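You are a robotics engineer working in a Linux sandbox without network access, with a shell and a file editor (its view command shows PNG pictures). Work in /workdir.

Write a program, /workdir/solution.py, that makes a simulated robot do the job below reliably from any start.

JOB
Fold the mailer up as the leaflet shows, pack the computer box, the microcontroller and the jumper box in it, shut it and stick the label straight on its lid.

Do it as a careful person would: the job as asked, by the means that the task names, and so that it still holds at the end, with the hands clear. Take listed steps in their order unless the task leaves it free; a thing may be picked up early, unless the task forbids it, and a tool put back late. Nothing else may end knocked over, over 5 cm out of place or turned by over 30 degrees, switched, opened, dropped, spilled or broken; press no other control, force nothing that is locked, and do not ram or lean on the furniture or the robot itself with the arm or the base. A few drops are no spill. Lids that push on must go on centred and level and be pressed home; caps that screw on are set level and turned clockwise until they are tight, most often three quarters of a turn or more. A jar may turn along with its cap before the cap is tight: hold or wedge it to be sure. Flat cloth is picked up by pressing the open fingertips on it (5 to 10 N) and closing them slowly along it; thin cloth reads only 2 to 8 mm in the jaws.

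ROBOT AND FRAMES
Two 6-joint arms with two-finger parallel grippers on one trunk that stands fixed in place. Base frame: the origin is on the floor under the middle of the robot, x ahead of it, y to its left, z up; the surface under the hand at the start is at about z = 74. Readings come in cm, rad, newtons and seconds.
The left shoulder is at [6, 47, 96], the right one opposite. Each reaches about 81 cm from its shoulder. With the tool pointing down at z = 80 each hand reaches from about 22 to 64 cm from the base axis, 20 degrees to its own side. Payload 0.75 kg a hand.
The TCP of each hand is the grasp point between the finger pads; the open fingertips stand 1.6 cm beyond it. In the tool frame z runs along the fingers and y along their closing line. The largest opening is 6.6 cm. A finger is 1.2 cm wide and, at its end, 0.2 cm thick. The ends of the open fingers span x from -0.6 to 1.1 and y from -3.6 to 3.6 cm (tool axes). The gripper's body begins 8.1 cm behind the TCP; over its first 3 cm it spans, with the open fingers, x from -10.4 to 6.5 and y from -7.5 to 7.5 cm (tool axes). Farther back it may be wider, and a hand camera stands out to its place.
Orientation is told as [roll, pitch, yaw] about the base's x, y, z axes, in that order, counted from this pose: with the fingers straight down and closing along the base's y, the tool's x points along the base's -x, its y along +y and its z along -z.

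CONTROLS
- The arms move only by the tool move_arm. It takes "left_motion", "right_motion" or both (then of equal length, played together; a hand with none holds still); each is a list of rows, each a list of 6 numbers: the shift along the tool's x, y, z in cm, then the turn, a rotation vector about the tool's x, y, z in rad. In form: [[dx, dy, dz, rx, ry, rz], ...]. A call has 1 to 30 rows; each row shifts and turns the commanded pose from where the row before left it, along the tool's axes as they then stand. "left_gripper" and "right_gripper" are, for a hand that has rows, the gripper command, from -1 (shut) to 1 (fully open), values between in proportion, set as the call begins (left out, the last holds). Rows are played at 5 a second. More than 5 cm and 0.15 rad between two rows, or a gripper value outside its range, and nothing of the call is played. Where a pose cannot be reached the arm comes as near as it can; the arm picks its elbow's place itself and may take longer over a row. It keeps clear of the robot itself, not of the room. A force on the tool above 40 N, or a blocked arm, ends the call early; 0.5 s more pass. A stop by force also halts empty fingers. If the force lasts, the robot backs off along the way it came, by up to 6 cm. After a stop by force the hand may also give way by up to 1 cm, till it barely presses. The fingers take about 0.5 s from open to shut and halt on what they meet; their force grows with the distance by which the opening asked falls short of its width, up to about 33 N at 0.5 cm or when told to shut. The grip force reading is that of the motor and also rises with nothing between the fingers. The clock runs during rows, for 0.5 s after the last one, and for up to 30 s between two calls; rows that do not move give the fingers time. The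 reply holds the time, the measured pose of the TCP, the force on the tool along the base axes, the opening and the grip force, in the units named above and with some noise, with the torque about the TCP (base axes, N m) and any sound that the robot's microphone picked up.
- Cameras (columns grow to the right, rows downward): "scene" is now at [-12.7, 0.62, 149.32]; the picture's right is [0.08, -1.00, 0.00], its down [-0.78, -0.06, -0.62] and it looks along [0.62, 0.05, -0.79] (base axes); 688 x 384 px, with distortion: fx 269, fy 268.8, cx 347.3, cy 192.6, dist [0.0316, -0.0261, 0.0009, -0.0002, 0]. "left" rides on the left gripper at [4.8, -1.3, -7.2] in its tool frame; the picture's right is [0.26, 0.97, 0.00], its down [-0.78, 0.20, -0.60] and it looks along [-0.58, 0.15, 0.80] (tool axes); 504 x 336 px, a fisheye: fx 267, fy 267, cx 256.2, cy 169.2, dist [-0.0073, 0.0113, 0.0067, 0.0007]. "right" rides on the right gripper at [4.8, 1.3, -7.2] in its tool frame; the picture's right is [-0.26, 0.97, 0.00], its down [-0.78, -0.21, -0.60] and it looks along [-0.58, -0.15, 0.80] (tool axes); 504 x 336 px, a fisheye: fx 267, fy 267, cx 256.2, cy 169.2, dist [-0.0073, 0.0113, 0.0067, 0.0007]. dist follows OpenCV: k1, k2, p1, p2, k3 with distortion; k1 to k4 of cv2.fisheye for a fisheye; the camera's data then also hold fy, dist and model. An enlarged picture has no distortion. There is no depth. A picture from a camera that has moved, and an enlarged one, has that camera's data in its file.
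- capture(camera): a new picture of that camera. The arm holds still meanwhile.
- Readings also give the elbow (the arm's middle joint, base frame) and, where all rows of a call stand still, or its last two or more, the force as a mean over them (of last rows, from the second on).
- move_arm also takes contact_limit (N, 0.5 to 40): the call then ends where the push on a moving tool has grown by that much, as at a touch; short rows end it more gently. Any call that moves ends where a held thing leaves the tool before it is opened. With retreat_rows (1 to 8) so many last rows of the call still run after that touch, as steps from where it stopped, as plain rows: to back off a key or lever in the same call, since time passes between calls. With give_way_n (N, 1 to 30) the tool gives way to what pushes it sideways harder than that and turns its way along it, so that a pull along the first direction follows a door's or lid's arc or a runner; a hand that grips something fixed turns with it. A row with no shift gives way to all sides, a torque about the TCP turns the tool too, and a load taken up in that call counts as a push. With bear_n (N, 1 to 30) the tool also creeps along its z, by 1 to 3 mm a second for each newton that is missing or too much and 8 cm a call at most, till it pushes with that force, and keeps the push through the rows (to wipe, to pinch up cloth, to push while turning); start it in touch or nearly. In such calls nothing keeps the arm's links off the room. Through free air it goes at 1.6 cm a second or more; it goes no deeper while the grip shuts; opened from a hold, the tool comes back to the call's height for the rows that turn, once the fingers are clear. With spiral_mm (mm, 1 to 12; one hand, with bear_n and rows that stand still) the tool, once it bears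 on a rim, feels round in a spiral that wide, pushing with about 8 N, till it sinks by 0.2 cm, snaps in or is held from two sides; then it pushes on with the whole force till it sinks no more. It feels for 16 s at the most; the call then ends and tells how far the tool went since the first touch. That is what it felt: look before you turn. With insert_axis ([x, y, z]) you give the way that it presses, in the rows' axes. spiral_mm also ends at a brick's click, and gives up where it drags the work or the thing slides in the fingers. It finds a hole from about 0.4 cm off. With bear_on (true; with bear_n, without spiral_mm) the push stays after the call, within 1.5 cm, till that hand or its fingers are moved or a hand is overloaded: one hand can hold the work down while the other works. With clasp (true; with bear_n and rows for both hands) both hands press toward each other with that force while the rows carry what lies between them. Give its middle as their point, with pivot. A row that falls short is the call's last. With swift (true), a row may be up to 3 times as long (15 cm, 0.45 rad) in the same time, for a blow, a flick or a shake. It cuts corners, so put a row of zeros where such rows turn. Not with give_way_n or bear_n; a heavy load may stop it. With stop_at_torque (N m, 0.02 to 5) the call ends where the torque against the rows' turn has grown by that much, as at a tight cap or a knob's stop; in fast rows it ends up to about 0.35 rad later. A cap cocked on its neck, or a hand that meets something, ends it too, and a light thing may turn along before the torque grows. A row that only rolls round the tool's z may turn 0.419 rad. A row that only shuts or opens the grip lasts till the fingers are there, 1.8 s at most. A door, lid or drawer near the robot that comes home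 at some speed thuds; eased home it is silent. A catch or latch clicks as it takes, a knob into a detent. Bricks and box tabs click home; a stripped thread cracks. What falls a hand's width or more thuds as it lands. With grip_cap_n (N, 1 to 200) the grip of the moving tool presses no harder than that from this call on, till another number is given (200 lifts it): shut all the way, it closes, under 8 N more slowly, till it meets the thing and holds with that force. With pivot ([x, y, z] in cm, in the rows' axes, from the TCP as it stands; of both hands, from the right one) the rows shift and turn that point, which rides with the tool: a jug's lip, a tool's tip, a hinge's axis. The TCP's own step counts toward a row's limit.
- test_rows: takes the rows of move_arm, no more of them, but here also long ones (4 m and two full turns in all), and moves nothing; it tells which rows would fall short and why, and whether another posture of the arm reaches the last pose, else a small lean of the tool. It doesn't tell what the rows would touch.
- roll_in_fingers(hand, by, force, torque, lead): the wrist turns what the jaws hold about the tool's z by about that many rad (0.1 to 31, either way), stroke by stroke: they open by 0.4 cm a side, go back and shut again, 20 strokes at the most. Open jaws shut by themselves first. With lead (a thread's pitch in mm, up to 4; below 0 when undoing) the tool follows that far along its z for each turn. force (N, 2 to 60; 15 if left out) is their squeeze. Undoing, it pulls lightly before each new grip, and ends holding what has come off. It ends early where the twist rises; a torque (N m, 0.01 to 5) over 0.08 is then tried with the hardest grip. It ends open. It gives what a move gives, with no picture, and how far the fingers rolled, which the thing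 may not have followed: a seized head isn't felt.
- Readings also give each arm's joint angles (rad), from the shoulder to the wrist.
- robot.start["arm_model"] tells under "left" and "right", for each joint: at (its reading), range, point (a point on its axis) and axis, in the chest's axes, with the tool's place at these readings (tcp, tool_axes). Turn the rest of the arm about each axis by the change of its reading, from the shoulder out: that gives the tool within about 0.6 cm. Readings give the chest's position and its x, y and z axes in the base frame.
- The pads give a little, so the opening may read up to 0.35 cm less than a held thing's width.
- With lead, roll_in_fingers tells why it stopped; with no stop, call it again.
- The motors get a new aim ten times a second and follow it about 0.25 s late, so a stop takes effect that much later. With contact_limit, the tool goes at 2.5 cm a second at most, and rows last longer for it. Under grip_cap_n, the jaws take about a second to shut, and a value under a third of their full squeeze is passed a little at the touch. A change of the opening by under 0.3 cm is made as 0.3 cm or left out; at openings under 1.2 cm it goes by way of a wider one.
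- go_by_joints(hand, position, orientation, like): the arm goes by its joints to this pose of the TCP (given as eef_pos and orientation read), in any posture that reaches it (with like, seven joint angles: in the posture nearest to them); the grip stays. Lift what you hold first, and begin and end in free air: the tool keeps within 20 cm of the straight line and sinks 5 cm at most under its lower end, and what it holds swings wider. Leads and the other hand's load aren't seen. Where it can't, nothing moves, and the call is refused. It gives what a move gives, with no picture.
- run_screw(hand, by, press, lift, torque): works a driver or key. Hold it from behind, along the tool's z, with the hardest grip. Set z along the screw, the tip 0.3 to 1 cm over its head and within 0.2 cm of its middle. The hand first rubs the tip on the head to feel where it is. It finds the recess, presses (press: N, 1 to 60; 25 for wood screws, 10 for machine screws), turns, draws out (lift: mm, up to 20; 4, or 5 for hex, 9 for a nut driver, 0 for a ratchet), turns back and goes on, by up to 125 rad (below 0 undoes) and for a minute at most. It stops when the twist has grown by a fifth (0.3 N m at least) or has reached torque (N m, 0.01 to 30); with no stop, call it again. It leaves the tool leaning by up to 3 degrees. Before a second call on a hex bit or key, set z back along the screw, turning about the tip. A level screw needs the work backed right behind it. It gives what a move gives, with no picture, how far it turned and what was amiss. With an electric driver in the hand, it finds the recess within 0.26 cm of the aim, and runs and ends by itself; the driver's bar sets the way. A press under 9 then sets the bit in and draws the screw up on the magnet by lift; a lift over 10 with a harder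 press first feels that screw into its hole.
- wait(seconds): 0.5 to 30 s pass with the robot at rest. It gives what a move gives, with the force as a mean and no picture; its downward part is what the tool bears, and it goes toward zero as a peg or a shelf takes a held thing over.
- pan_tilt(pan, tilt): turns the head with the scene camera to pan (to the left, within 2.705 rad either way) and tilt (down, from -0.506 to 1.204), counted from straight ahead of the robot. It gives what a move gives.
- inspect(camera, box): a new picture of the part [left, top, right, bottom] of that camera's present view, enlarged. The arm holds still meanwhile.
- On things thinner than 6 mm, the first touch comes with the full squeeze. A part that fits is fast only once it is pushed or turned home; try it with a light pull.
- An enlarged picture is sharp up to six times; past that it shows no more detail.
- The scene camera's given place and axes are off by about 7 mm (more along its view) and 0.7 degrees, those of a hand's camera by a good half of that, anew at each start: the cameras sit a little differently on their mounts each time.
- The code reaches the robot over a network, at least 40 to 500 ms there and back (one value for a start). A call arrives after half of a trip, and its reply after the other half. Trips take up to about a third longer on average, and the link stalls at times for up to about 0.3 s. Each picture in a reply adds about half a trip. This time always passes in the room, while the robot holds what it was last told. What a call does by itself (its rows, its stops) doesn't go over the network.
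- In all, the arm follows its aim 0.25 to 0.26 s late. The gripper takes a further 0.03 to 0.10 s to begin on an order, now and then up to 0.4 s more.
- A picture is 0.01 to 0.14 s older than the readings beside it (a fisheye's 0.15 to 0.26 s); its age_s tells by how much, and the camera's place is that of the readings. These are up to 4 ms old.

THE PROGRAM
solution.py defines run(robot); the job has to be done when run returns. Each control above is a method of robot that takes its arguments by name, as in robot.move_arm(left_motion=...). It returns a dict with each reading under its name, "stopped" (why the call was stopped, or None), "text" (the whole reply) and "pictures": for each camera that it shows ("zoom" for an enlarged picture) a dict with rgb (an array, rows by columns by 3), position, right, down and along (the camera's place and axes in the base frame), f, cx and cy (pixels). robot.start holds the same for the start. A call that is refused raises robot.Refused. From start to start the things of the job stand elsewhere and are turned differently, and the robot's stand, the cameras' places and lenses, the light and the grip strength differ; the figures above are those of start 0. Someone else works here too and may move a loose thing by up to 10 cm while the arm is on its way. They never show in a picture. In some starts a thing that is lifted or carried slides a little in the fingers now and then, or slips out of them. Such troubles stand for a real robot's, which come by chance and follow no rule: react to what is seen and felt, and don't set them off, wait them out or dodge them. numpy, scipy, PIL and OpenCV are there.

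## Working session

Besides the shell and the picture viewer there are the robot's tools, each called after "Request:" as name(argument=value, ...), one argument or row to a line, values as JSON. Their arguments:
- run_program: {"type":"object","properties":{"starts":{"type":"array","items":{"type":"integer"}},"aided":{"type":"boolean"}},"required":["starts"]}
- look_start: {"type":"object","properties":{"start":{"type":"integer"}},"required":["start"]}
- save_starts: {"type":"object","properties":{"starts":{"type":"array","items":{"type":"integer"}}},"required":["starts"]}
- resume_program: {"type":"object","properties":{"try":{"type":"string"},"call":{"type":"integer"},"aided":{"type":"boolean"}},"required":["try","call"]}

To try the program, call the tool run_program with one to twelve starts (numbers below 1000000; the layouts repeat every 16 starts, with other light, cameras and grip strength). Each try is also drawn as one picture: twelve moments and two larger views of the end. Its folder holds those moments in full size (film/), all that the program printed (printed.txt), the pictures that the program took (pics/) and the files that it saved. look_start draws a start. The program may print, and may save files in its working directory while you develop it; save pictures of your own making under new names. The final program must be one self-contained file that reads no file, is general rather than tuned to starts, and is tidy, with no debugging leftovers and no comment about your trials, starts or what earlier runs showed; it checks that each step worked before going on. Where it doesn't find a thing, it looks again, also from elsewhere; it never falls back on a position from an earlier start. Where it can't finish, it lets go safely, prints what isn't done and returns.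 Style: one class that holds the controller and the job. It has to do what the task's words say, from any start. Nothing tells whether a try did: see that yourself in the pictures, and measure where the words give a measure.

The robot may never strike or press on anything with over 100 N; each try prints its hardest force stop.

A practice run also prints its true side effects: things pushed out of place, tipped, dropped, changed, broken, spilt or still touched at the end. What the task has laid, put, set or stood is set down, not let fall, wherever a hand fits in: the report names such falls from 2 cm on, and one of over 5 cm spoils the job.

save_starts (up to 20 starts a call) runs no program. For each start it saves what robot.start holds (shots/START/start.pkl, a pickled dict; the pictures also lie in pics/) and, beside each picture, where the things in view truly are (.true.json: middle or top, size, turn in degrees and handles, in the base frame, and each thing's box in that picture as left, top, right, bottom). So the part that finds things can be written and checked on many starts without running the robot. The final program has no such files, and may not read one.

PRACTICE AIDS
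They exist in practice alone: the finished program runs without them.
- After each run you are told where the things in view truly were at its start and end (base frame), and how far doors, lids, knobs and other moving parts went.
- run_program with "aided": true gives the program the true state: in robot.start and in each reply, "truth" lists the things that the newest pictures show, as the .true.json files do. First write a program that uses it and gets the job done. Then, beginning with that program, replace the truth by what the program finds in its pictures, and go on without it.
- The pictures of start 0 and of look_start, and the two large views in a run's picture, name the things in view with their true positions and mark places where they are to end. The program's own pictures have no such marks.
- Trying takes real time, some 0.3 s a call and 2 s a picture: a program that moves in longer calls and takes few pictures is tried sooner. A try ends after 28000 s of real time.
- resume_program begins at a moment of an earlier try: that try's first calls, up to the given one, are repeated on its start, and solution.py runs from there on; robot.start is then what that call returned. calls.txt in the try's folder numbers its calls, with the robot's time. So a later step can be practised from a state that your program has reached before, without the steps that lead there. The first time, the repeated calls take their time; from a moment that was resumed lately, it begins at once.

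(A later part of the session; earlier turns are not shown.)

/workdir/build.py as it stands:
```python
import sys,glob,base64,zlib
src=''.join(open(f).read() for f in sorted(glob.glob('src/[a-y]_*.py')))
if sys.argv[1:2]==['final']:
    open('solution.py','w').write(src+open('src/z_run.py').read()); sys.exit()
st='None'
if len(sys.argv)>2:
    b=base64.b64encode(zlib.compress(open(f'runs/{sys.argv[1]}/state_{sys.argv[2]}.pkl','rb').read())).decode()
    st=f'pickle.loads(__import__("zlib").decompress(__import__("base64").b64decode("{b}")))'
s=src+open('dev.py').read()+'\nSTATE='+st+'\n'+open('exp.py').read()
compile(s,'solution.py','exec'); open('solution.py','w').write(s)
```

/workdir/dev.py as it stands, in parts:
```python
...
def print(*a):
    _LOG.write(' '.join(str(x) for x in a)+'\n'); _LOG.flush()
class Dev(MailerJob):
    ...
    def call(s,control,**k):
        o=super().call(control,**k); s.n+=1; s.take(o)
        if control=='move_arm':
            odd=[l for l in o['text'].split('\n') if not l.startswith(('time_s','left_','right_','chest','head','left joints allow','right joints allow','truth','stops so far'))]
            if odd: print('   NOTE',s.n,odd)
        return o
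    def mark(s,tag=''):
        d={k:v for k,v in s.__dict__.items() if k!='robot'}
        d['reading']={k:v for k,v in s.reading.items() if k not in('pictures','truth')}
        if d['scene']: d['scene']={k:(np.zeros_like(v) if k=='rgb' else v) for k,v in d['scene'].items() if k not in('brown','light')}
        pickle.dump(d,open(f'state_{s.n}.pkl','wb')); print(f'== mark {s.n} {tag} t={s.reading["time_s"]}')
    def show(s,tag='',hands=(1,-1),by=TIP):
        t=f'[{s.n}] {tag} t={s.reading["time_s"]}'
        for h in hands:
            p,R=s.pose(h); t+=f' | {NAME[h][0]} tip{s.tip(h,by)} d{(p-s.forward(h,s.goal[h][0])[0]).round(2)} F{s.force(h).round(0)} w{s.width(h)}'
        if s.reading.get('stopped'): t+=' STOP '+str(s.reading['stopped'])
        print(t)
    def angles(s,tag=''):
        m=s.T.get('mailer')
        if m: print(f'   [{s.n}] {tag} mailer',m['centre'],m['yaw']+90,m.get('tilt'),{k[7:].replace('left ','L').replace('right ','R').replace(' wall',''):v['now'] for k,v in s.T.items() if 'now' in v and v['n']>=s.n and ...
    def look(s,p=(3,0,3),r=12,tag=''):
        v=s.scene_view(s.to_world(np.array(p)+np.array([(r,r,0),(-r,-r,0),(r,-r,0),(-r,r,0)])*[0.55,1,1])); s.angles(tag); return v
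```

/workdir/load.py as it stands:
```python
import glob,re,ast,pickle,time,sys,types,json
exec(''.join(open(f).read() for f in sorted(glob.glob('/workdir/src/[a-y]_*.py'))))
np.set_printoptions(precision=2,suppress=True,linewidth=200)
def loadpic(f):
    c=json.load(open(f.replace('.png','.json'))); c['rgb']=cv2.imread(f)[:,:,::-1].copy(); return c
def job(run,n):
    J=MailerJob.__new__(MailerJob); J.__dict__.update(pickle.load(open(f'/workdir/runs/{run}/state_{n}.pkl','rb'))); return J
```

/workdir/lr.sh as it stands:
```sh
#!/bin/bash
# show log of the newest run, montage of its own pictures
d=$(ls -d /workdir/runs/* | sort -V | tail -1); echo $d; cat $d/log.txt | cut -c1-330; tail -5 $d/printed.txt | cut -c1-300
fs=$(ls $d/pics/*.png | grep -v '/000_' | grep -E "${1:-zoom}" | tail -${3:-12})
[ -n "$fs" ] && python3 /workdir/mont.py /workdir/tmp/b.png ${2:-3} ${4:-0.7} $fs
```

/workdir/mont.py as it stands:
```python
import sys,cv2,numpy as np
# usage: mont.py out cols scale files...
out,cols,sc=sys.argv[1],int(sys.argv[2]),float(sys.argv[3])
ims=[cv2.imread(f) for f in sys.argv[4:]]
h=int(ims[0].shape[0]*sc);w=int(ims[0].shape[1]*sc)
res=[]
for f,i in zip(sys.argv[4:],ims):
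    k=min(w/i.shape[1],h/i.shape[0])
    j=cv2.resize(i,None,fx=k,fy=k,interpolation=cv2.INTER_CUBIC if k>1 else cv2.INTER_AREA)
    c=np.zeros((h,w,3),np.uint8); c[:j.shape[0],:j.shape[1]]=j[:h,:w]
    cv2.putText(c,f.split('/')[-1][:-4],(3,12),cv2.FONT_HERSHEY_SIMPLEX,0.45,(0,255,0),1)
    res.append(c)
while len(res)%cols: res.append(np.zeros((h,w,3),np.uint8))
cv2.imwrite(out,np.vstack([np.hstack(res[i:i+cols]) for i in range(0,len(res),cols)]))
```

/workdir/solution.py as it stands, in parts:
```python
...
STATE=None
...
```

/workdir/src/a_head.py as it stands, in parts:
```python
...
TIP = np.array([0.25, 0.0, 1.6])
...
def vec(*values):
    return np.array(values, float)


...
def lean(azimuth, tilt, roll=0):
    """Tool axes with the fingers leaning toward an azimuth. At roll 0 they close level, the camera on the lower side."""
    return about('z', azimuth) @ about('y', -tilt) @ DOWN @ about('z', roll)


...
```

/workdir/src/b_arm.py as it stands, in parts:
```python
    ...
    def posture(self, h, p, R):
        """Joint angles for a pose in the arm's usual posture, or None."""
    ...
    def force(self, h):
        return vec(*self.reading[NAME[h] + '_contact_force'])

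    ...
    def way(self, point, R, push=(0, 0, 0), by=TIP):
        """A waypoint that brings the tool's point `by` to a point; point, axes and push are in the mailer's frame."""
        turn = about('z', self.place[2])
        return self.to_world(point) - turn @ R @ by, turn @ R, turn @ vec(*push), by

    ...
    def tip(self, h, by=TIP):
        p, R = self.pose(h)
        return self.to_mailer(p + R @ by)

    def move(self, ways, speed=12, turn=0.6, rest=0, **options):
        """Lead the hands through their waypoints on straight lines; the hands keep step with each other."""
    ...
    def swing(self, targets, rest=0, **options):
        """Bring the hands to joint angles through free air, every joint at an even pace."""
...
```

View /workdir/tmp/a.png

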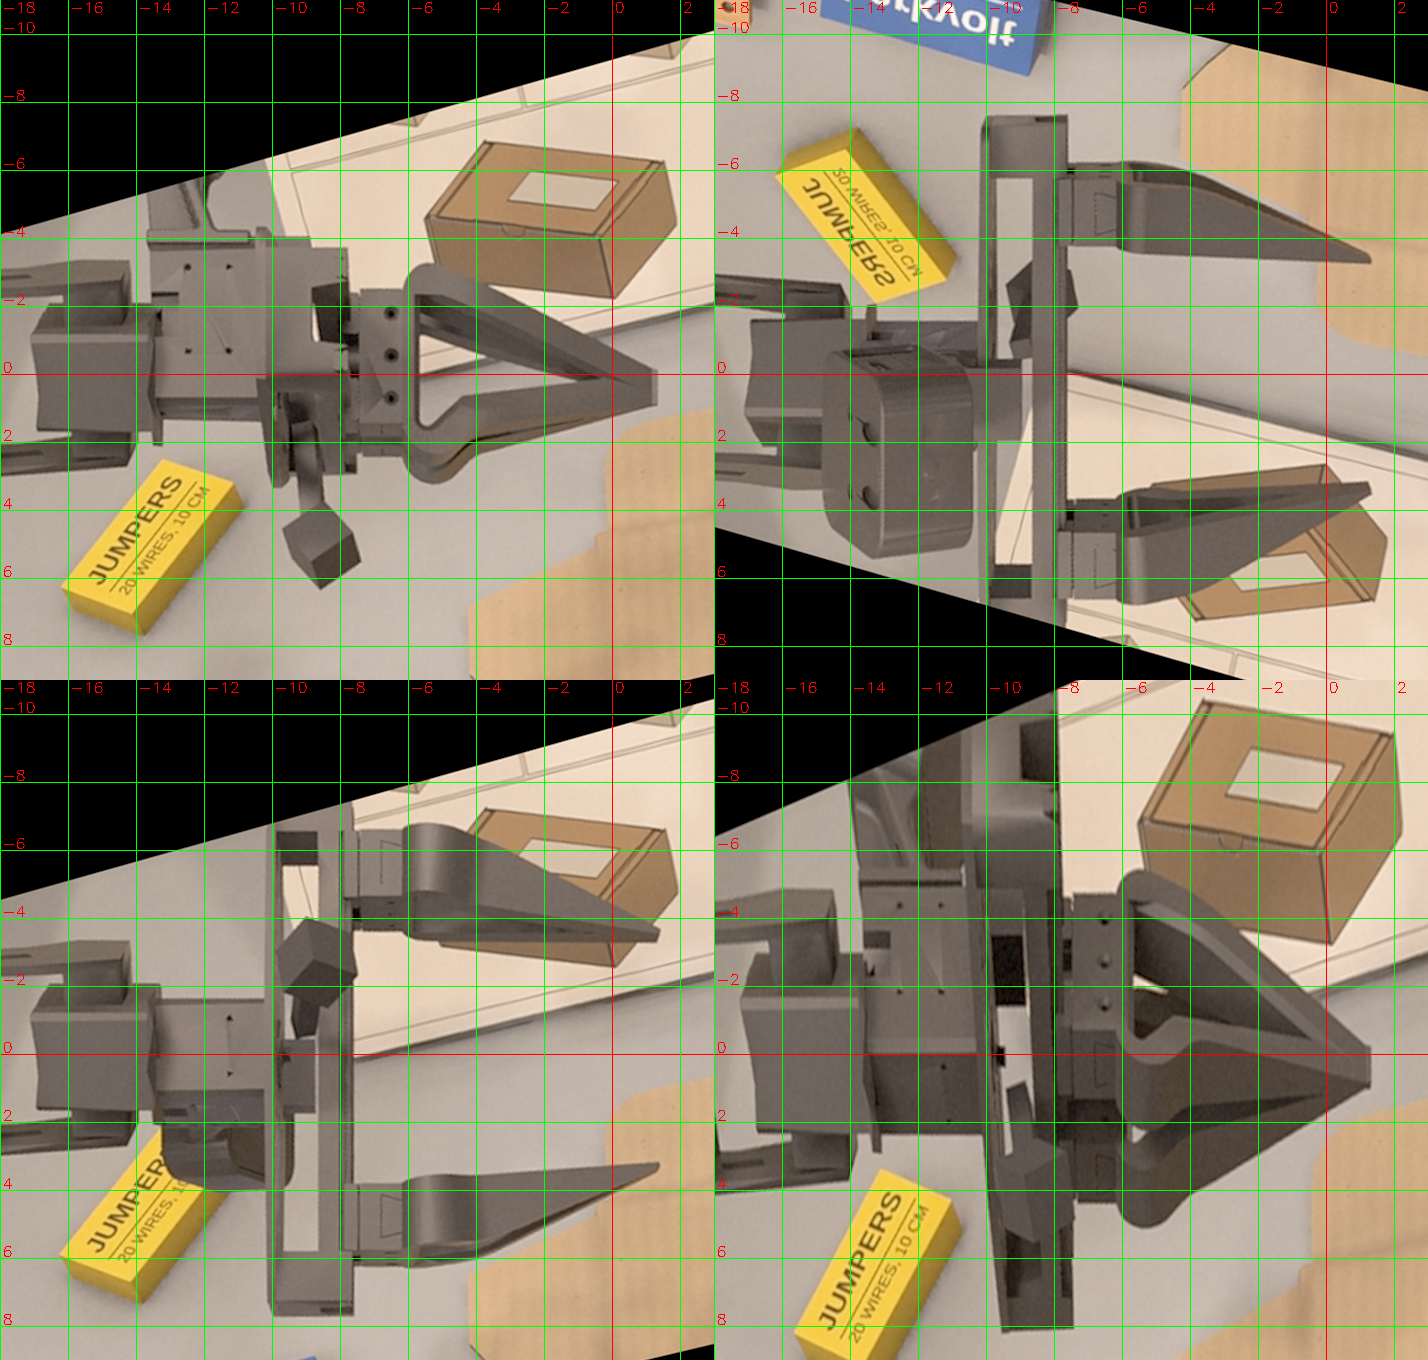

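```bash
cd /workdir
cat > exp.py <<'E'
def goto(c,h,w,grip=None,**k):
    q=c.posture(h,w[0],w[1]); c.swing({h:q},grip=None if grip is None else {h:grip},**k)
def touch(c,h,x,y,R,by=TIP,z=0,F=5):
    c.move({h:[c.way((x,y,z+1),R,by=by),c.way((x,y,z-0.1),R,by=by),c.way((x,y,z-0.2),R,(0,0,-F),by)]},speed=5,rest=1)
    t=c.tip(h,by); print('   touch',h,t,c.force(h)); return t
def run(robot):
    c=Dev(robot,STATE)
    Rp=lean(70,15,90)
    goto(c,-1,c.way((0,-12,8),Rp),0); touch(c,-1,0,-12,Rp,z=0.3,F=15)
    by=vec(0.35,3.45,1.5); R=lambda t,az=-90: lean(az,t,-90)
    goto(c,1,c.way((9.2,14.3,5),R(20),by=by),6.6); c.mark('above ear')
    z=touch(c,1,9.2,14.3,R(20),by)[2]
    W=lambda y,zz,t,F=0,x=9.2: c.way((x,y,z+zz),R(t),(0,-F,0),by)
    def L(tag): c.show(tag,(1,),by); c.look((8,10,1),7)
    c.move({1:[W(13.7,0,20,4)]},speed=3,rest=1); L('pushed')
    c.move({1:[W(13.6,1.2,20,3)]},speed=3,rest=1); L('lifted')
    c.move({1:[W(12.5,1.0,50,0)]},speed=3,rest=1); L('leaned')
    c.move({1:[W(11,0.3,52,0)]},speed=3,rest=1); L('in'); c.mark()
    c.move({1:[W(9.2,0.15,52,0)]},speed=3,rest=1); L('in')
    c.move({1:[W(8.0,0.15,52,0)]},speed=3,rest=1); L('in')
    c.move({1:[W(7.3,0.8,52,0)]},speed=3,rest=1); L('up')
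    c.move({1:[W(7.0,2,52,0,8.6)]},speed=3,rest=1); L('up'); c.mark()
E
python3 build.py 020_start3 23
```

```text
(no output)
```

Request:
resume_program(
  try="020_start3",
  call=23,
  aided=true,
)

```text
start 3: the program ran to its end; ended at 42 s after 20 calls; force stops 0; side effects: parcel right side is still touched; picture: runs/021_start3/film.png
truly, at the start (base frame, cm): mailer middle [34.5, -0.3, 74.1], turned -94.0 degrees; computer box middle [49.2, 21.6, 74.8], turned -86.0 degrees; mailer inside top [34.9, -0.3, 74.3], turned -94.0 degrees; microcontroller middle [29.3, -25.9, 74.8], turned 1.0 degrees; jumper box middle [62.8, 24.2, 74.8], turned -38.0 degrees; label middle [47.9, -23.3, 81.6], turned -80.0 degrees; mailer left wall top middle [35.7, 15.2, 74.1], turned to 0.0 degrees (shut 90.0, open 0.0); mailer left outer wall middle [35.4, 11.7, 74.1], turned to -0.0 degrees (shut 90.0, open 0.0); mailer left inner wall middle [35.9, 18.6, 74.1], turned to 0.0 degrees (shut 90.0, open 0.0); mailer left back ear middle [44.0, 10.0, 74.1], turned to 0.0 degrees (shut 90.0, open 0.0); mailer left front ear middle [26.7, 11.4, 74.1], turned to -0.0 degrees (shut 90.0, open 0.0); mailer right inner wall middle [33.1, -19.1, 74.1], turned to 0.0 degrees (shut 90.0, open 0.0); mailer right wall top middle [33.4, -15.7, 74.1], turned to 0.0 degrees (shut 90.0, open 0.0); mailer right outer wall middle [33.6, -12.2, 74.1], turned to -0.0 degrees (shut 90.0, open 0.0); mailer left lid wing middle [52.7, 8.4, 74.1], turned to 0.0 degrees (shut 90.0, open 0.0); mailer back wall middle [43.3, -0.9, 74.1], turned to -0.0 degrees (shut 90.0, open 0.0)
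truly, at the end (base frame, cm): mailer middle [34.6, -0.2, 74.1], turned -95.0 degrees; computer box middle [49.2, 21.6, 74.8], turned -86.0 degrees; mailer inside top [35.0, -0.3, 74.3], turned -95.0 degrees; microcontroller middle [29.3, -25.9, 74.8], turned 1.0 degrees; jumper box middle [62.8, 24.2, 74.8], turned -38.0 degrees; label middle [47.9, -23.3, 81.6], turned -80.0 degrees; mailer right outer wall middle [33.7, -12.2, 74.1], turned to -0.1 degrees (shut 90.0, open 0.0); mailer right wall top middle [33.4, -15.7, 74.1], turned to 0.8 degrees (shut 90.0, open 0.0); mailer right inner wall middle [33.1, -19.1, 74.2], turned to -0.0 degrees (shut 90.0, open 0.0); mailer left back ear middle [44.1, 10.0, 74.2], turned to 0.0 degrees (shut 90.0, open 0.0); mailer back wall middle [43.4, -0.9, 74.1], turned to 0.0 degrees (shut 90.0, open 0.0); mailer right back ear middle [42.4, -11.9, 74.2], turned to 0.6 degrees (shut 90.0, open 0.0); mailer right front ear middle [25.1, -10.5, 74.2], turned to 0.6 degrees (shut 90.0, open 0.0); mailer left lid wing middle [52.8, 8.4, 74.2], turned to 0.0 degrees (shut 90.0, open 0.0); mailer left outer wall middle [35.6, 11.7, 74.2], turned to 0.0 degrees (shut 90.0, open 0.0); mailer lid middle [52.0, -1.6, 74.2], turned to 0.0 degrees (shut 90.0, open 0.0)
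truly, parts that move: mailer left wall top turns from 90 (shut) to 0 (open) degrees: 0 at the start, 0 to 0 on the way, -0 at the end; mailer left outer wall turns from 90 (shut) to 0 (open) degrees: -0 at the start, -0 to -0 on the way, 0 at the end; mailer left inner wall turns from 90 (shut) to 0 (open) degrees: 0 at the start, 0 to 0 on the way, -0 at the end; mailer left back ear turns from 90 (shut) to 0 (open) degrees: 0 at the start, -0.3 to 0 on the way, 0 at the end; mailer left front ear turns from 90 (shut) to 0 (open) degrees: -0 at the start, -0 to -0 on the way, -0 at the end; mailer right inner wall turns from 90 (shut) to 0 (open) degrees: 0 at the start, 0 to 0 on the way, -0 at the end; mailer right wall top turns from 90 (shut) to 0 (open) degrees: 0 at the start, 0 to 0.8 on the way, 0.8 at the end; mailer right outer wall turns from 90 (shut) to 0 (open) degrees: -0 at the start, -0.1 to -0 on the way, -0.1 at the end
```

```bash
cd /workdir; ./lr.sh zoom 3 8 0.7
```

```text
/workdir/runs/021_start3
   touch -1 [  0.04 -12.07   0.25] [-5.2 -5.3 27.3]
== mark 26 above ear t=28.9
   touch 1 [ 9.23 14.61 -0.2 ] [-2.   3.1 12.9]
[28] pushed t=32.4 | l tip[ 9.09 13.7  -0.17] d[-0.11 -0.01  0.01] F[-5.  7.  4.] w6.6
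   [29]  mailer [34.5, -0.2, 74.2] -4.0 0 {'Rwall top': 0.8}
[30] lifted t=33.6 | l tip[ 8.93 12.89  1.43] d[-0.37 -0.68  0.44] F[ 2. -2. -3.] w6.6
   [31]  mailer [34.6, -0.2, 74.2] -4.0 0 {'Rwall top': 0.8}
[32] leaned t=35.5 | l tip[ 9.13 12.67  0.74] d[-0.04  0.17 -0.06] F[ 1. -1.  2.] w6.6
   [33]  mailer [34.6, -0.2, 74.2] -4.0 0 {'Rwall top': 0.8}
[34] in t=37.0 | l tip[ 9.1  11.06  0.14] d[-0.08  0.06  0.04] F[-3.  2.  2.] w6.6
   [35]  mailer [34.6, -0.2, 74.1] -4.0 0 {'Rwall top': 0.8}
== mark 35  t=37.0
[36] in t=38.4 | l tip[9.63 9.62 0.09] d[0.49 0.39 0.14] F[-3.  4.  5.] w6.6
   [37]  mailer [34.6, -0.2, 74.1] -5.0 0 {'Rwall top': 0.8}
[38] in t=39.6 | l tip[9.54 8.26 0.1 ] d[0.36 0.24 0.15] F[-3.  4.  3.] w6.6
   [39]  mailer [34.6, -0.2, 74.1] -5.0 0 {'Rwall top': 0.8}
[40] up t=40.9 | l tip[9.04 7.15 0.68] d[-0.18 -0.16  0.08] F[-0. -1. -3.] w6.6
   [41]  mailer [34.6, -0.2, 74.1] -5.0 0 {'Rwall top': 0.8}
[42] up t=42.4 | l tip[8.48 7.11 1.74] d[-0.12  0.09 -0.06] F[ 5. -4. -4.] w6.6
   [43]  mailer [34.6, -0.2, 74.1] -5.0 0 {'Rwall top': 0.8}
== mark 43  t=42.4
```

View /workdir/tmp/b.png

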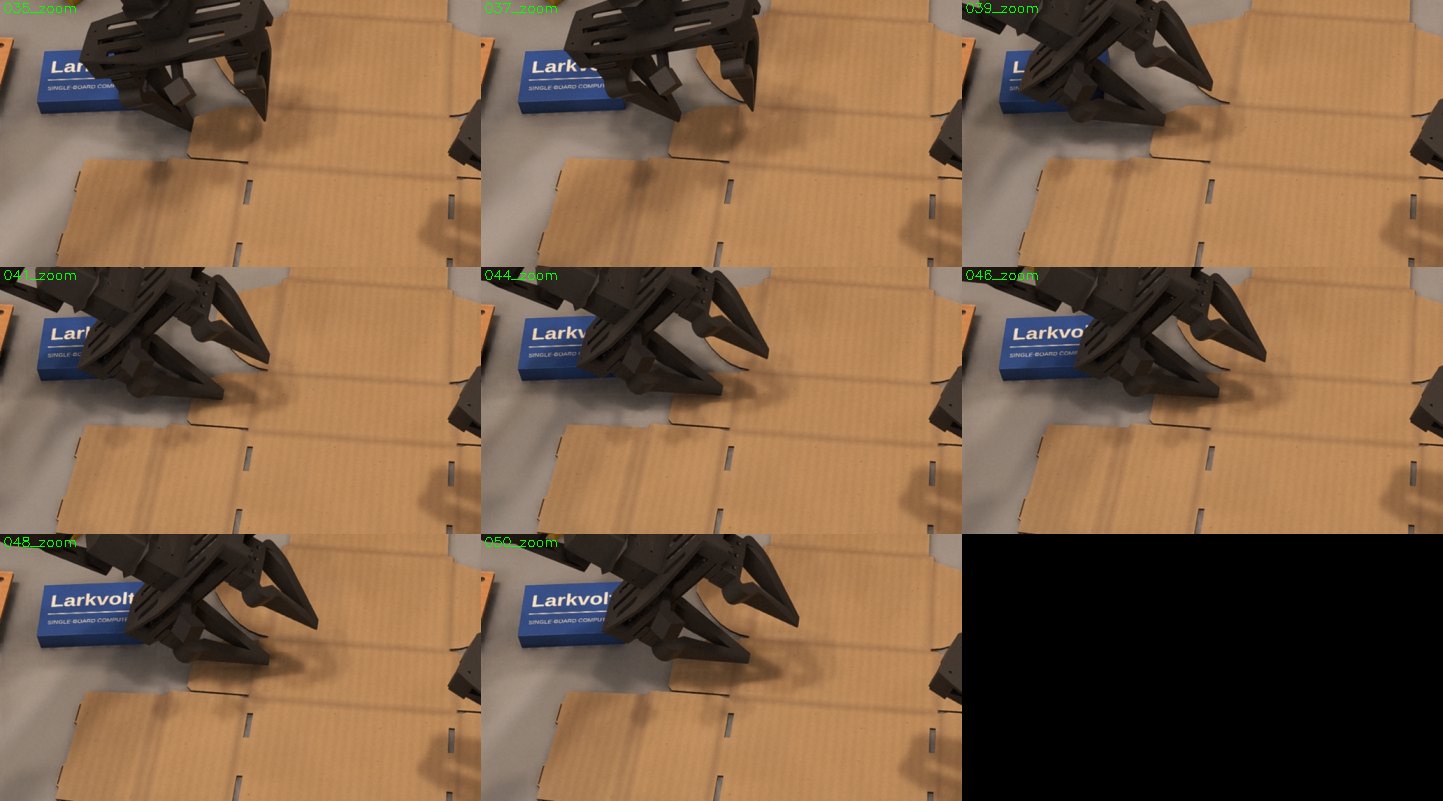

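```bash
cd /workdir; cat >> dev.py <<'E'
def goto(c,h,w,grip=None,**k):
    q=c.posture(h,w[0],w[1]); c.swing({h:q},grip=None if grip is None else {h:grip},**k)
def touch(c,h,x,y,R,by=TIP,z=0,F=5):
    c.move({h:[c.way((x,y,z+1),R,by=by),c.way((x,y,z-0.1),R,by=by),c.way((x,y,z-0.2),R,(0,0,-F),by)]},speed=5,rest=1)
    t=c.tip(h,by); print('   touch',h,t,c.force(h)); return t
E
cat > exp.py <<'E'
def run(robot):
    c=Dev(robot,STATE)
    by=vec(0.35,3.45,1.5); R=lambda t,az=-90: lean(az,t,-90)
    z=touch(c,1,9.2,14.3,R(20),by)[2]
    W=lambda y,zz,t,F=0,x=9.2: c.way((x,y,z+zz),R(t),(0,-F,0),by)
    def L(tag):
        c.show(tag,(1,),by); c.call('inspect',camera='left',box=[280,90,400,170]); c.angles()
    c.move({1:[W(14.4,0.05,20,0),W(13.5,0.05,20,0)]},speed=3,rest=1); L('skim')
    c.move({1:[W(13.5,0.05,20,5)]},speed=3,rest=1); L('pushed')
    for zz in (0.2,0.4,0.7,1.2):
        c.move({1:[W(13.5,zz,20,5)]},speed=3,rest=1); L('lifted')
    c.look((8,10,1),7); c.mark()
E
python3 build.py 021_start3 26
```

```text
(no output)
```

Request:
resume_program(
  try="021_start3",
  call=26,
  aided=true,
)

```text
start 3: the program ran to its end; ended at 38 s after 14 calls; force stops 0; side effects: parcel left back ear is still touched; parcel right side is still touched; picture: runs/022_start3/film.png
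truly, at the start (base frame, cm): mailer middle [34.5, -0.3, 74.1], turned -94.0 degrees; computer box middle [49.2, 21.6, 74.8], turned -86.0 degrees; mailer inside top [34.9, -0.3, 74.3], turned -94.0 degrees; microcontroller middle [29.3, -25.9, 74.8], turned 1.0 degrees; jumper box middle [62.8, 24.2, 74.8], turned -38.0 degrees; label middle [47.9, -23.3, 81.6], turned -80.0 degrees; mailer left wall top middle [35.7, 15.2, 74.1], turned to 0.0 degrees (shut 90.0, open 0.0); mailer left outer wall middle [35.4, 11.7, 74.1], turned to -0.0 degrees (shut 90.0, open 0.0); mailer left inner wall middle [35.9, 18.6, 74.1], turned to 0.0 degrees (shut 90.0, open 0.0); mailer left back ear middle [44.0, 10.0, 74.1], turned to 0.0 degrees (shut 90.0, open 0.0); mailer left front ear middle [26.7, 11.4, 74.1], turned to -0.0 degrees (shut 90.0, open 0.0); mailer right inner wall middle [33.1, -19.1, 74.1], turned to 0.0 degrees (shut 90.0, open 0.0); mailer right wall top middle [33.4, -15.7, 74.1], turned to 0.0 degrees (shut 90.0, open 0.0); mailer right outer wall middle [33.6, -12.2, 74.1], turned to -0.0 degrees (shut 90.0, open 0.0); mailer left lid wing middle [52.7, 8.4, 74.1], turned to 0.0 degrees (shut 90.0, open 0.0); mailer back wall middle [43.3, -0.9, 74.1], turned to -0.0 degrees (shut 90.0, open 0.0)
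truly, at the end (base frame, cm): mailer middle [34.6, -0.2, 74.2], turned -94.0 degrees; computer box middle [49.2, 21.6, 74.8], turned -86.0 degrees; mailer inside top [35.0, -0.3, 74.3], turned -94.0 degrees; microcontroller middle [29.3, -25.9, 74.8], turned 1.0 degrees; jumper box middle [62.8, 24.2, 74.8], turned -38.0 degrees; label middle [47.9, -23.3, 81.6], turned -80.0 degrees; mailer right outer wall middle [33.6, -12.2, 74.1], turned to 0.0 degrees (shut 90.0, open 0.0); mailer left back ear middle [44.1, 10.0, 74.8], turned to 13.8 degrees (shut 90.0, open 0.0); mailer right wall top middle [33.4, -15.7, 74.1], turned to 0.8 degrees (shut 90.0, open 0.0); mailer right inner wall middle [33.1, -19.1, 74.2], turned to -0.0 degrees (shut 90.0, open 0.0); mailer left lid wing middle [52.8, 8.4, 74.2], turned to -0.0 degrees (shut 90.0, open 0.0); mailer right back ear middle [42.4, -11.9, 74.1], turned to 0.1 degrees (shut 90.0, open 0.0); mailer right front ear middle [25.1, -10.5, 74.1], turned to 0.1 degrees (shut 90.0, open 0.0); mailer left outer wall middle [35.5, 11.7, 74.2], turned to -0.0 degrees (shut 90.0, open 0.0); mailer left wall top middle [35.8, 15.2, 74.2], turned to -0.0 degrees (shut 90.0, open 0.0); mailer back wall middle [43.4, -0.9, 74.2], turned to 0.0 degrees (shut 90.0, open 0.0)
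truly, parts that move: mailer left wall top turns from 90 (shut) to 0 (open) degrees: 0 at the start, 0 to 0 on the way, -0 at the end; mailer left outer wall turns from 90 (shut) to 0 (open) degrees: -0 at the start, -0 to -0 on the way, -0 at the end; mailer left inner wall turns from 90 (shut) to 0 (open) degrees: 0 at the start, 0 to 0 on the way, -0 at the end; mailer left back ear turns from 90 (shut) to 0 (open) degrees: 0 at the start, 0 to 13.8 on the way, 13.8 at the end; mailer left front ear turns from 90 (shut) to 0 (open) degrees: -0 at the start, -0 to -0 on the way, -0 at the end; mailer right inner wall turns from 90 (shut) to 0 (open) degrees: 0 at the start, 0 to 0 on the way, -0 at the end; mailer right wall top turns from 90 (shut) to 0 (open) degrees: 0 at the start, 0 to 0.8 on the way, 0.8 at the end; mailer right outer wall turns from 90 (shut) to 0 (open) degrees: -0 at the start, -0.1 to -0 on the way, 0 at the end
```

```bash
cd /workdir; ./lr.sh zoom 4 8 0.7
```

```text
/workdir/runs/022_start3
   touch 1 [ 9.23 14.61 -0.2 ] [-1.9  2.8 13.7]
[28] skim t=32.5 | l tip[ 9.23 13.77 -0.17] d[ 0.07  0.24 -0.04] F[-6.  5.  2.] w6.6
   [29]  mailer [34.5, -0.2, 74.2] -4.0 0 {'Rwall top': 0.8}
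[30] pushed t=33.5 | l tip[ 9.18 13.73 -0.17] d[ 0.01  0.21 -0.05] F[-1.  8.  3.] w6.6
   [31]  mailer [34.5, -0.2, 74.2] -4.0 0 {'Rwall top': 0.8}
[32] lifted t=34.6 | l tip[ 9.23 13.73 -0.18] d[ 0.05  0.21 -0.2 ] F[ 6.  2. -3.] w6.6
   [33]  mailer [34.6, -0.2, 74.2] -4.0 0 {'Lback ear': 0.7, 'Rwall top': 0.8}
[34] lifted t=35.6 | l tip[ 9.3  13.71  0.33] d[0.1  0.17 0.11] F[ 2.  6. -4.] w6.6
   [35]  mailer [34.6, -0.2, 74.2] -4.0 0 {'Lback ear': 5.6, 'Rwall top': 0.8}
[36] lifted t=36.7 | l tip[ 9.28 13.68  0.59] d[0.08 0.15 0.07] F[ 2.  3. -3.] w6.6
   [37]  mailer [34.6, -0.2, 74.2] -4.0 0 {'Lback ear': 8.9, 'Rwall top': 0.8}
[38] lifted t=37.8 | l tip[ 9.24 13.59  1.04] d[0.03 0.06 0.02] F[ 2.  3. -4.] w6.6
   [39]  mailer [34.6, -0.2, 74.2] -4.0 0 {'Lback ear': 13.8, 'Rwall top': 0.8}
   [40]  mailer [34.6, -0.2, 74.2] -4.0 0 {'Lback ear': 13.8, 'Rwall top': 0.8}
== mark 40  t=37.8
```

View /workdir/tmp/b.png

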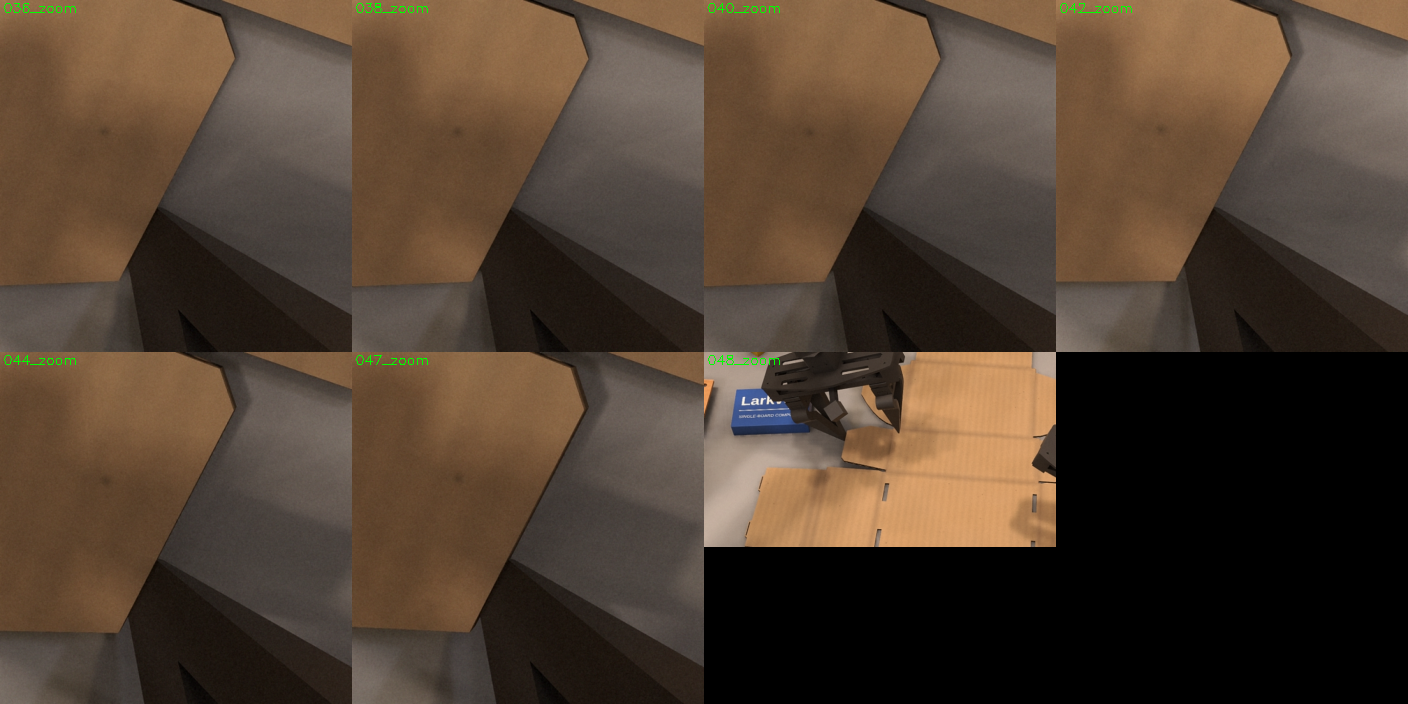

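```bash
cd /workdir; ls; wc -l src/*.py dev.py exp.py build.py
```

```text
an1.py
an2.py
an3.py
an4.py
an5.py
an6.py
an7.py
an8.py
build.py
dev.py
exp.py
lib0.py
load.py
log.txt
lr.sh
mont.py
off1.py
pics
runs
shots
solution.py
src
start0
tmp
top.py
vis0.py
  105 src/a_head.py
  162 src/b_arm.py
  153 src/c_see.py
   40 src/d_survey.py
   44 dev.py
   12 exp.py
   10 build.py
  526 total
```

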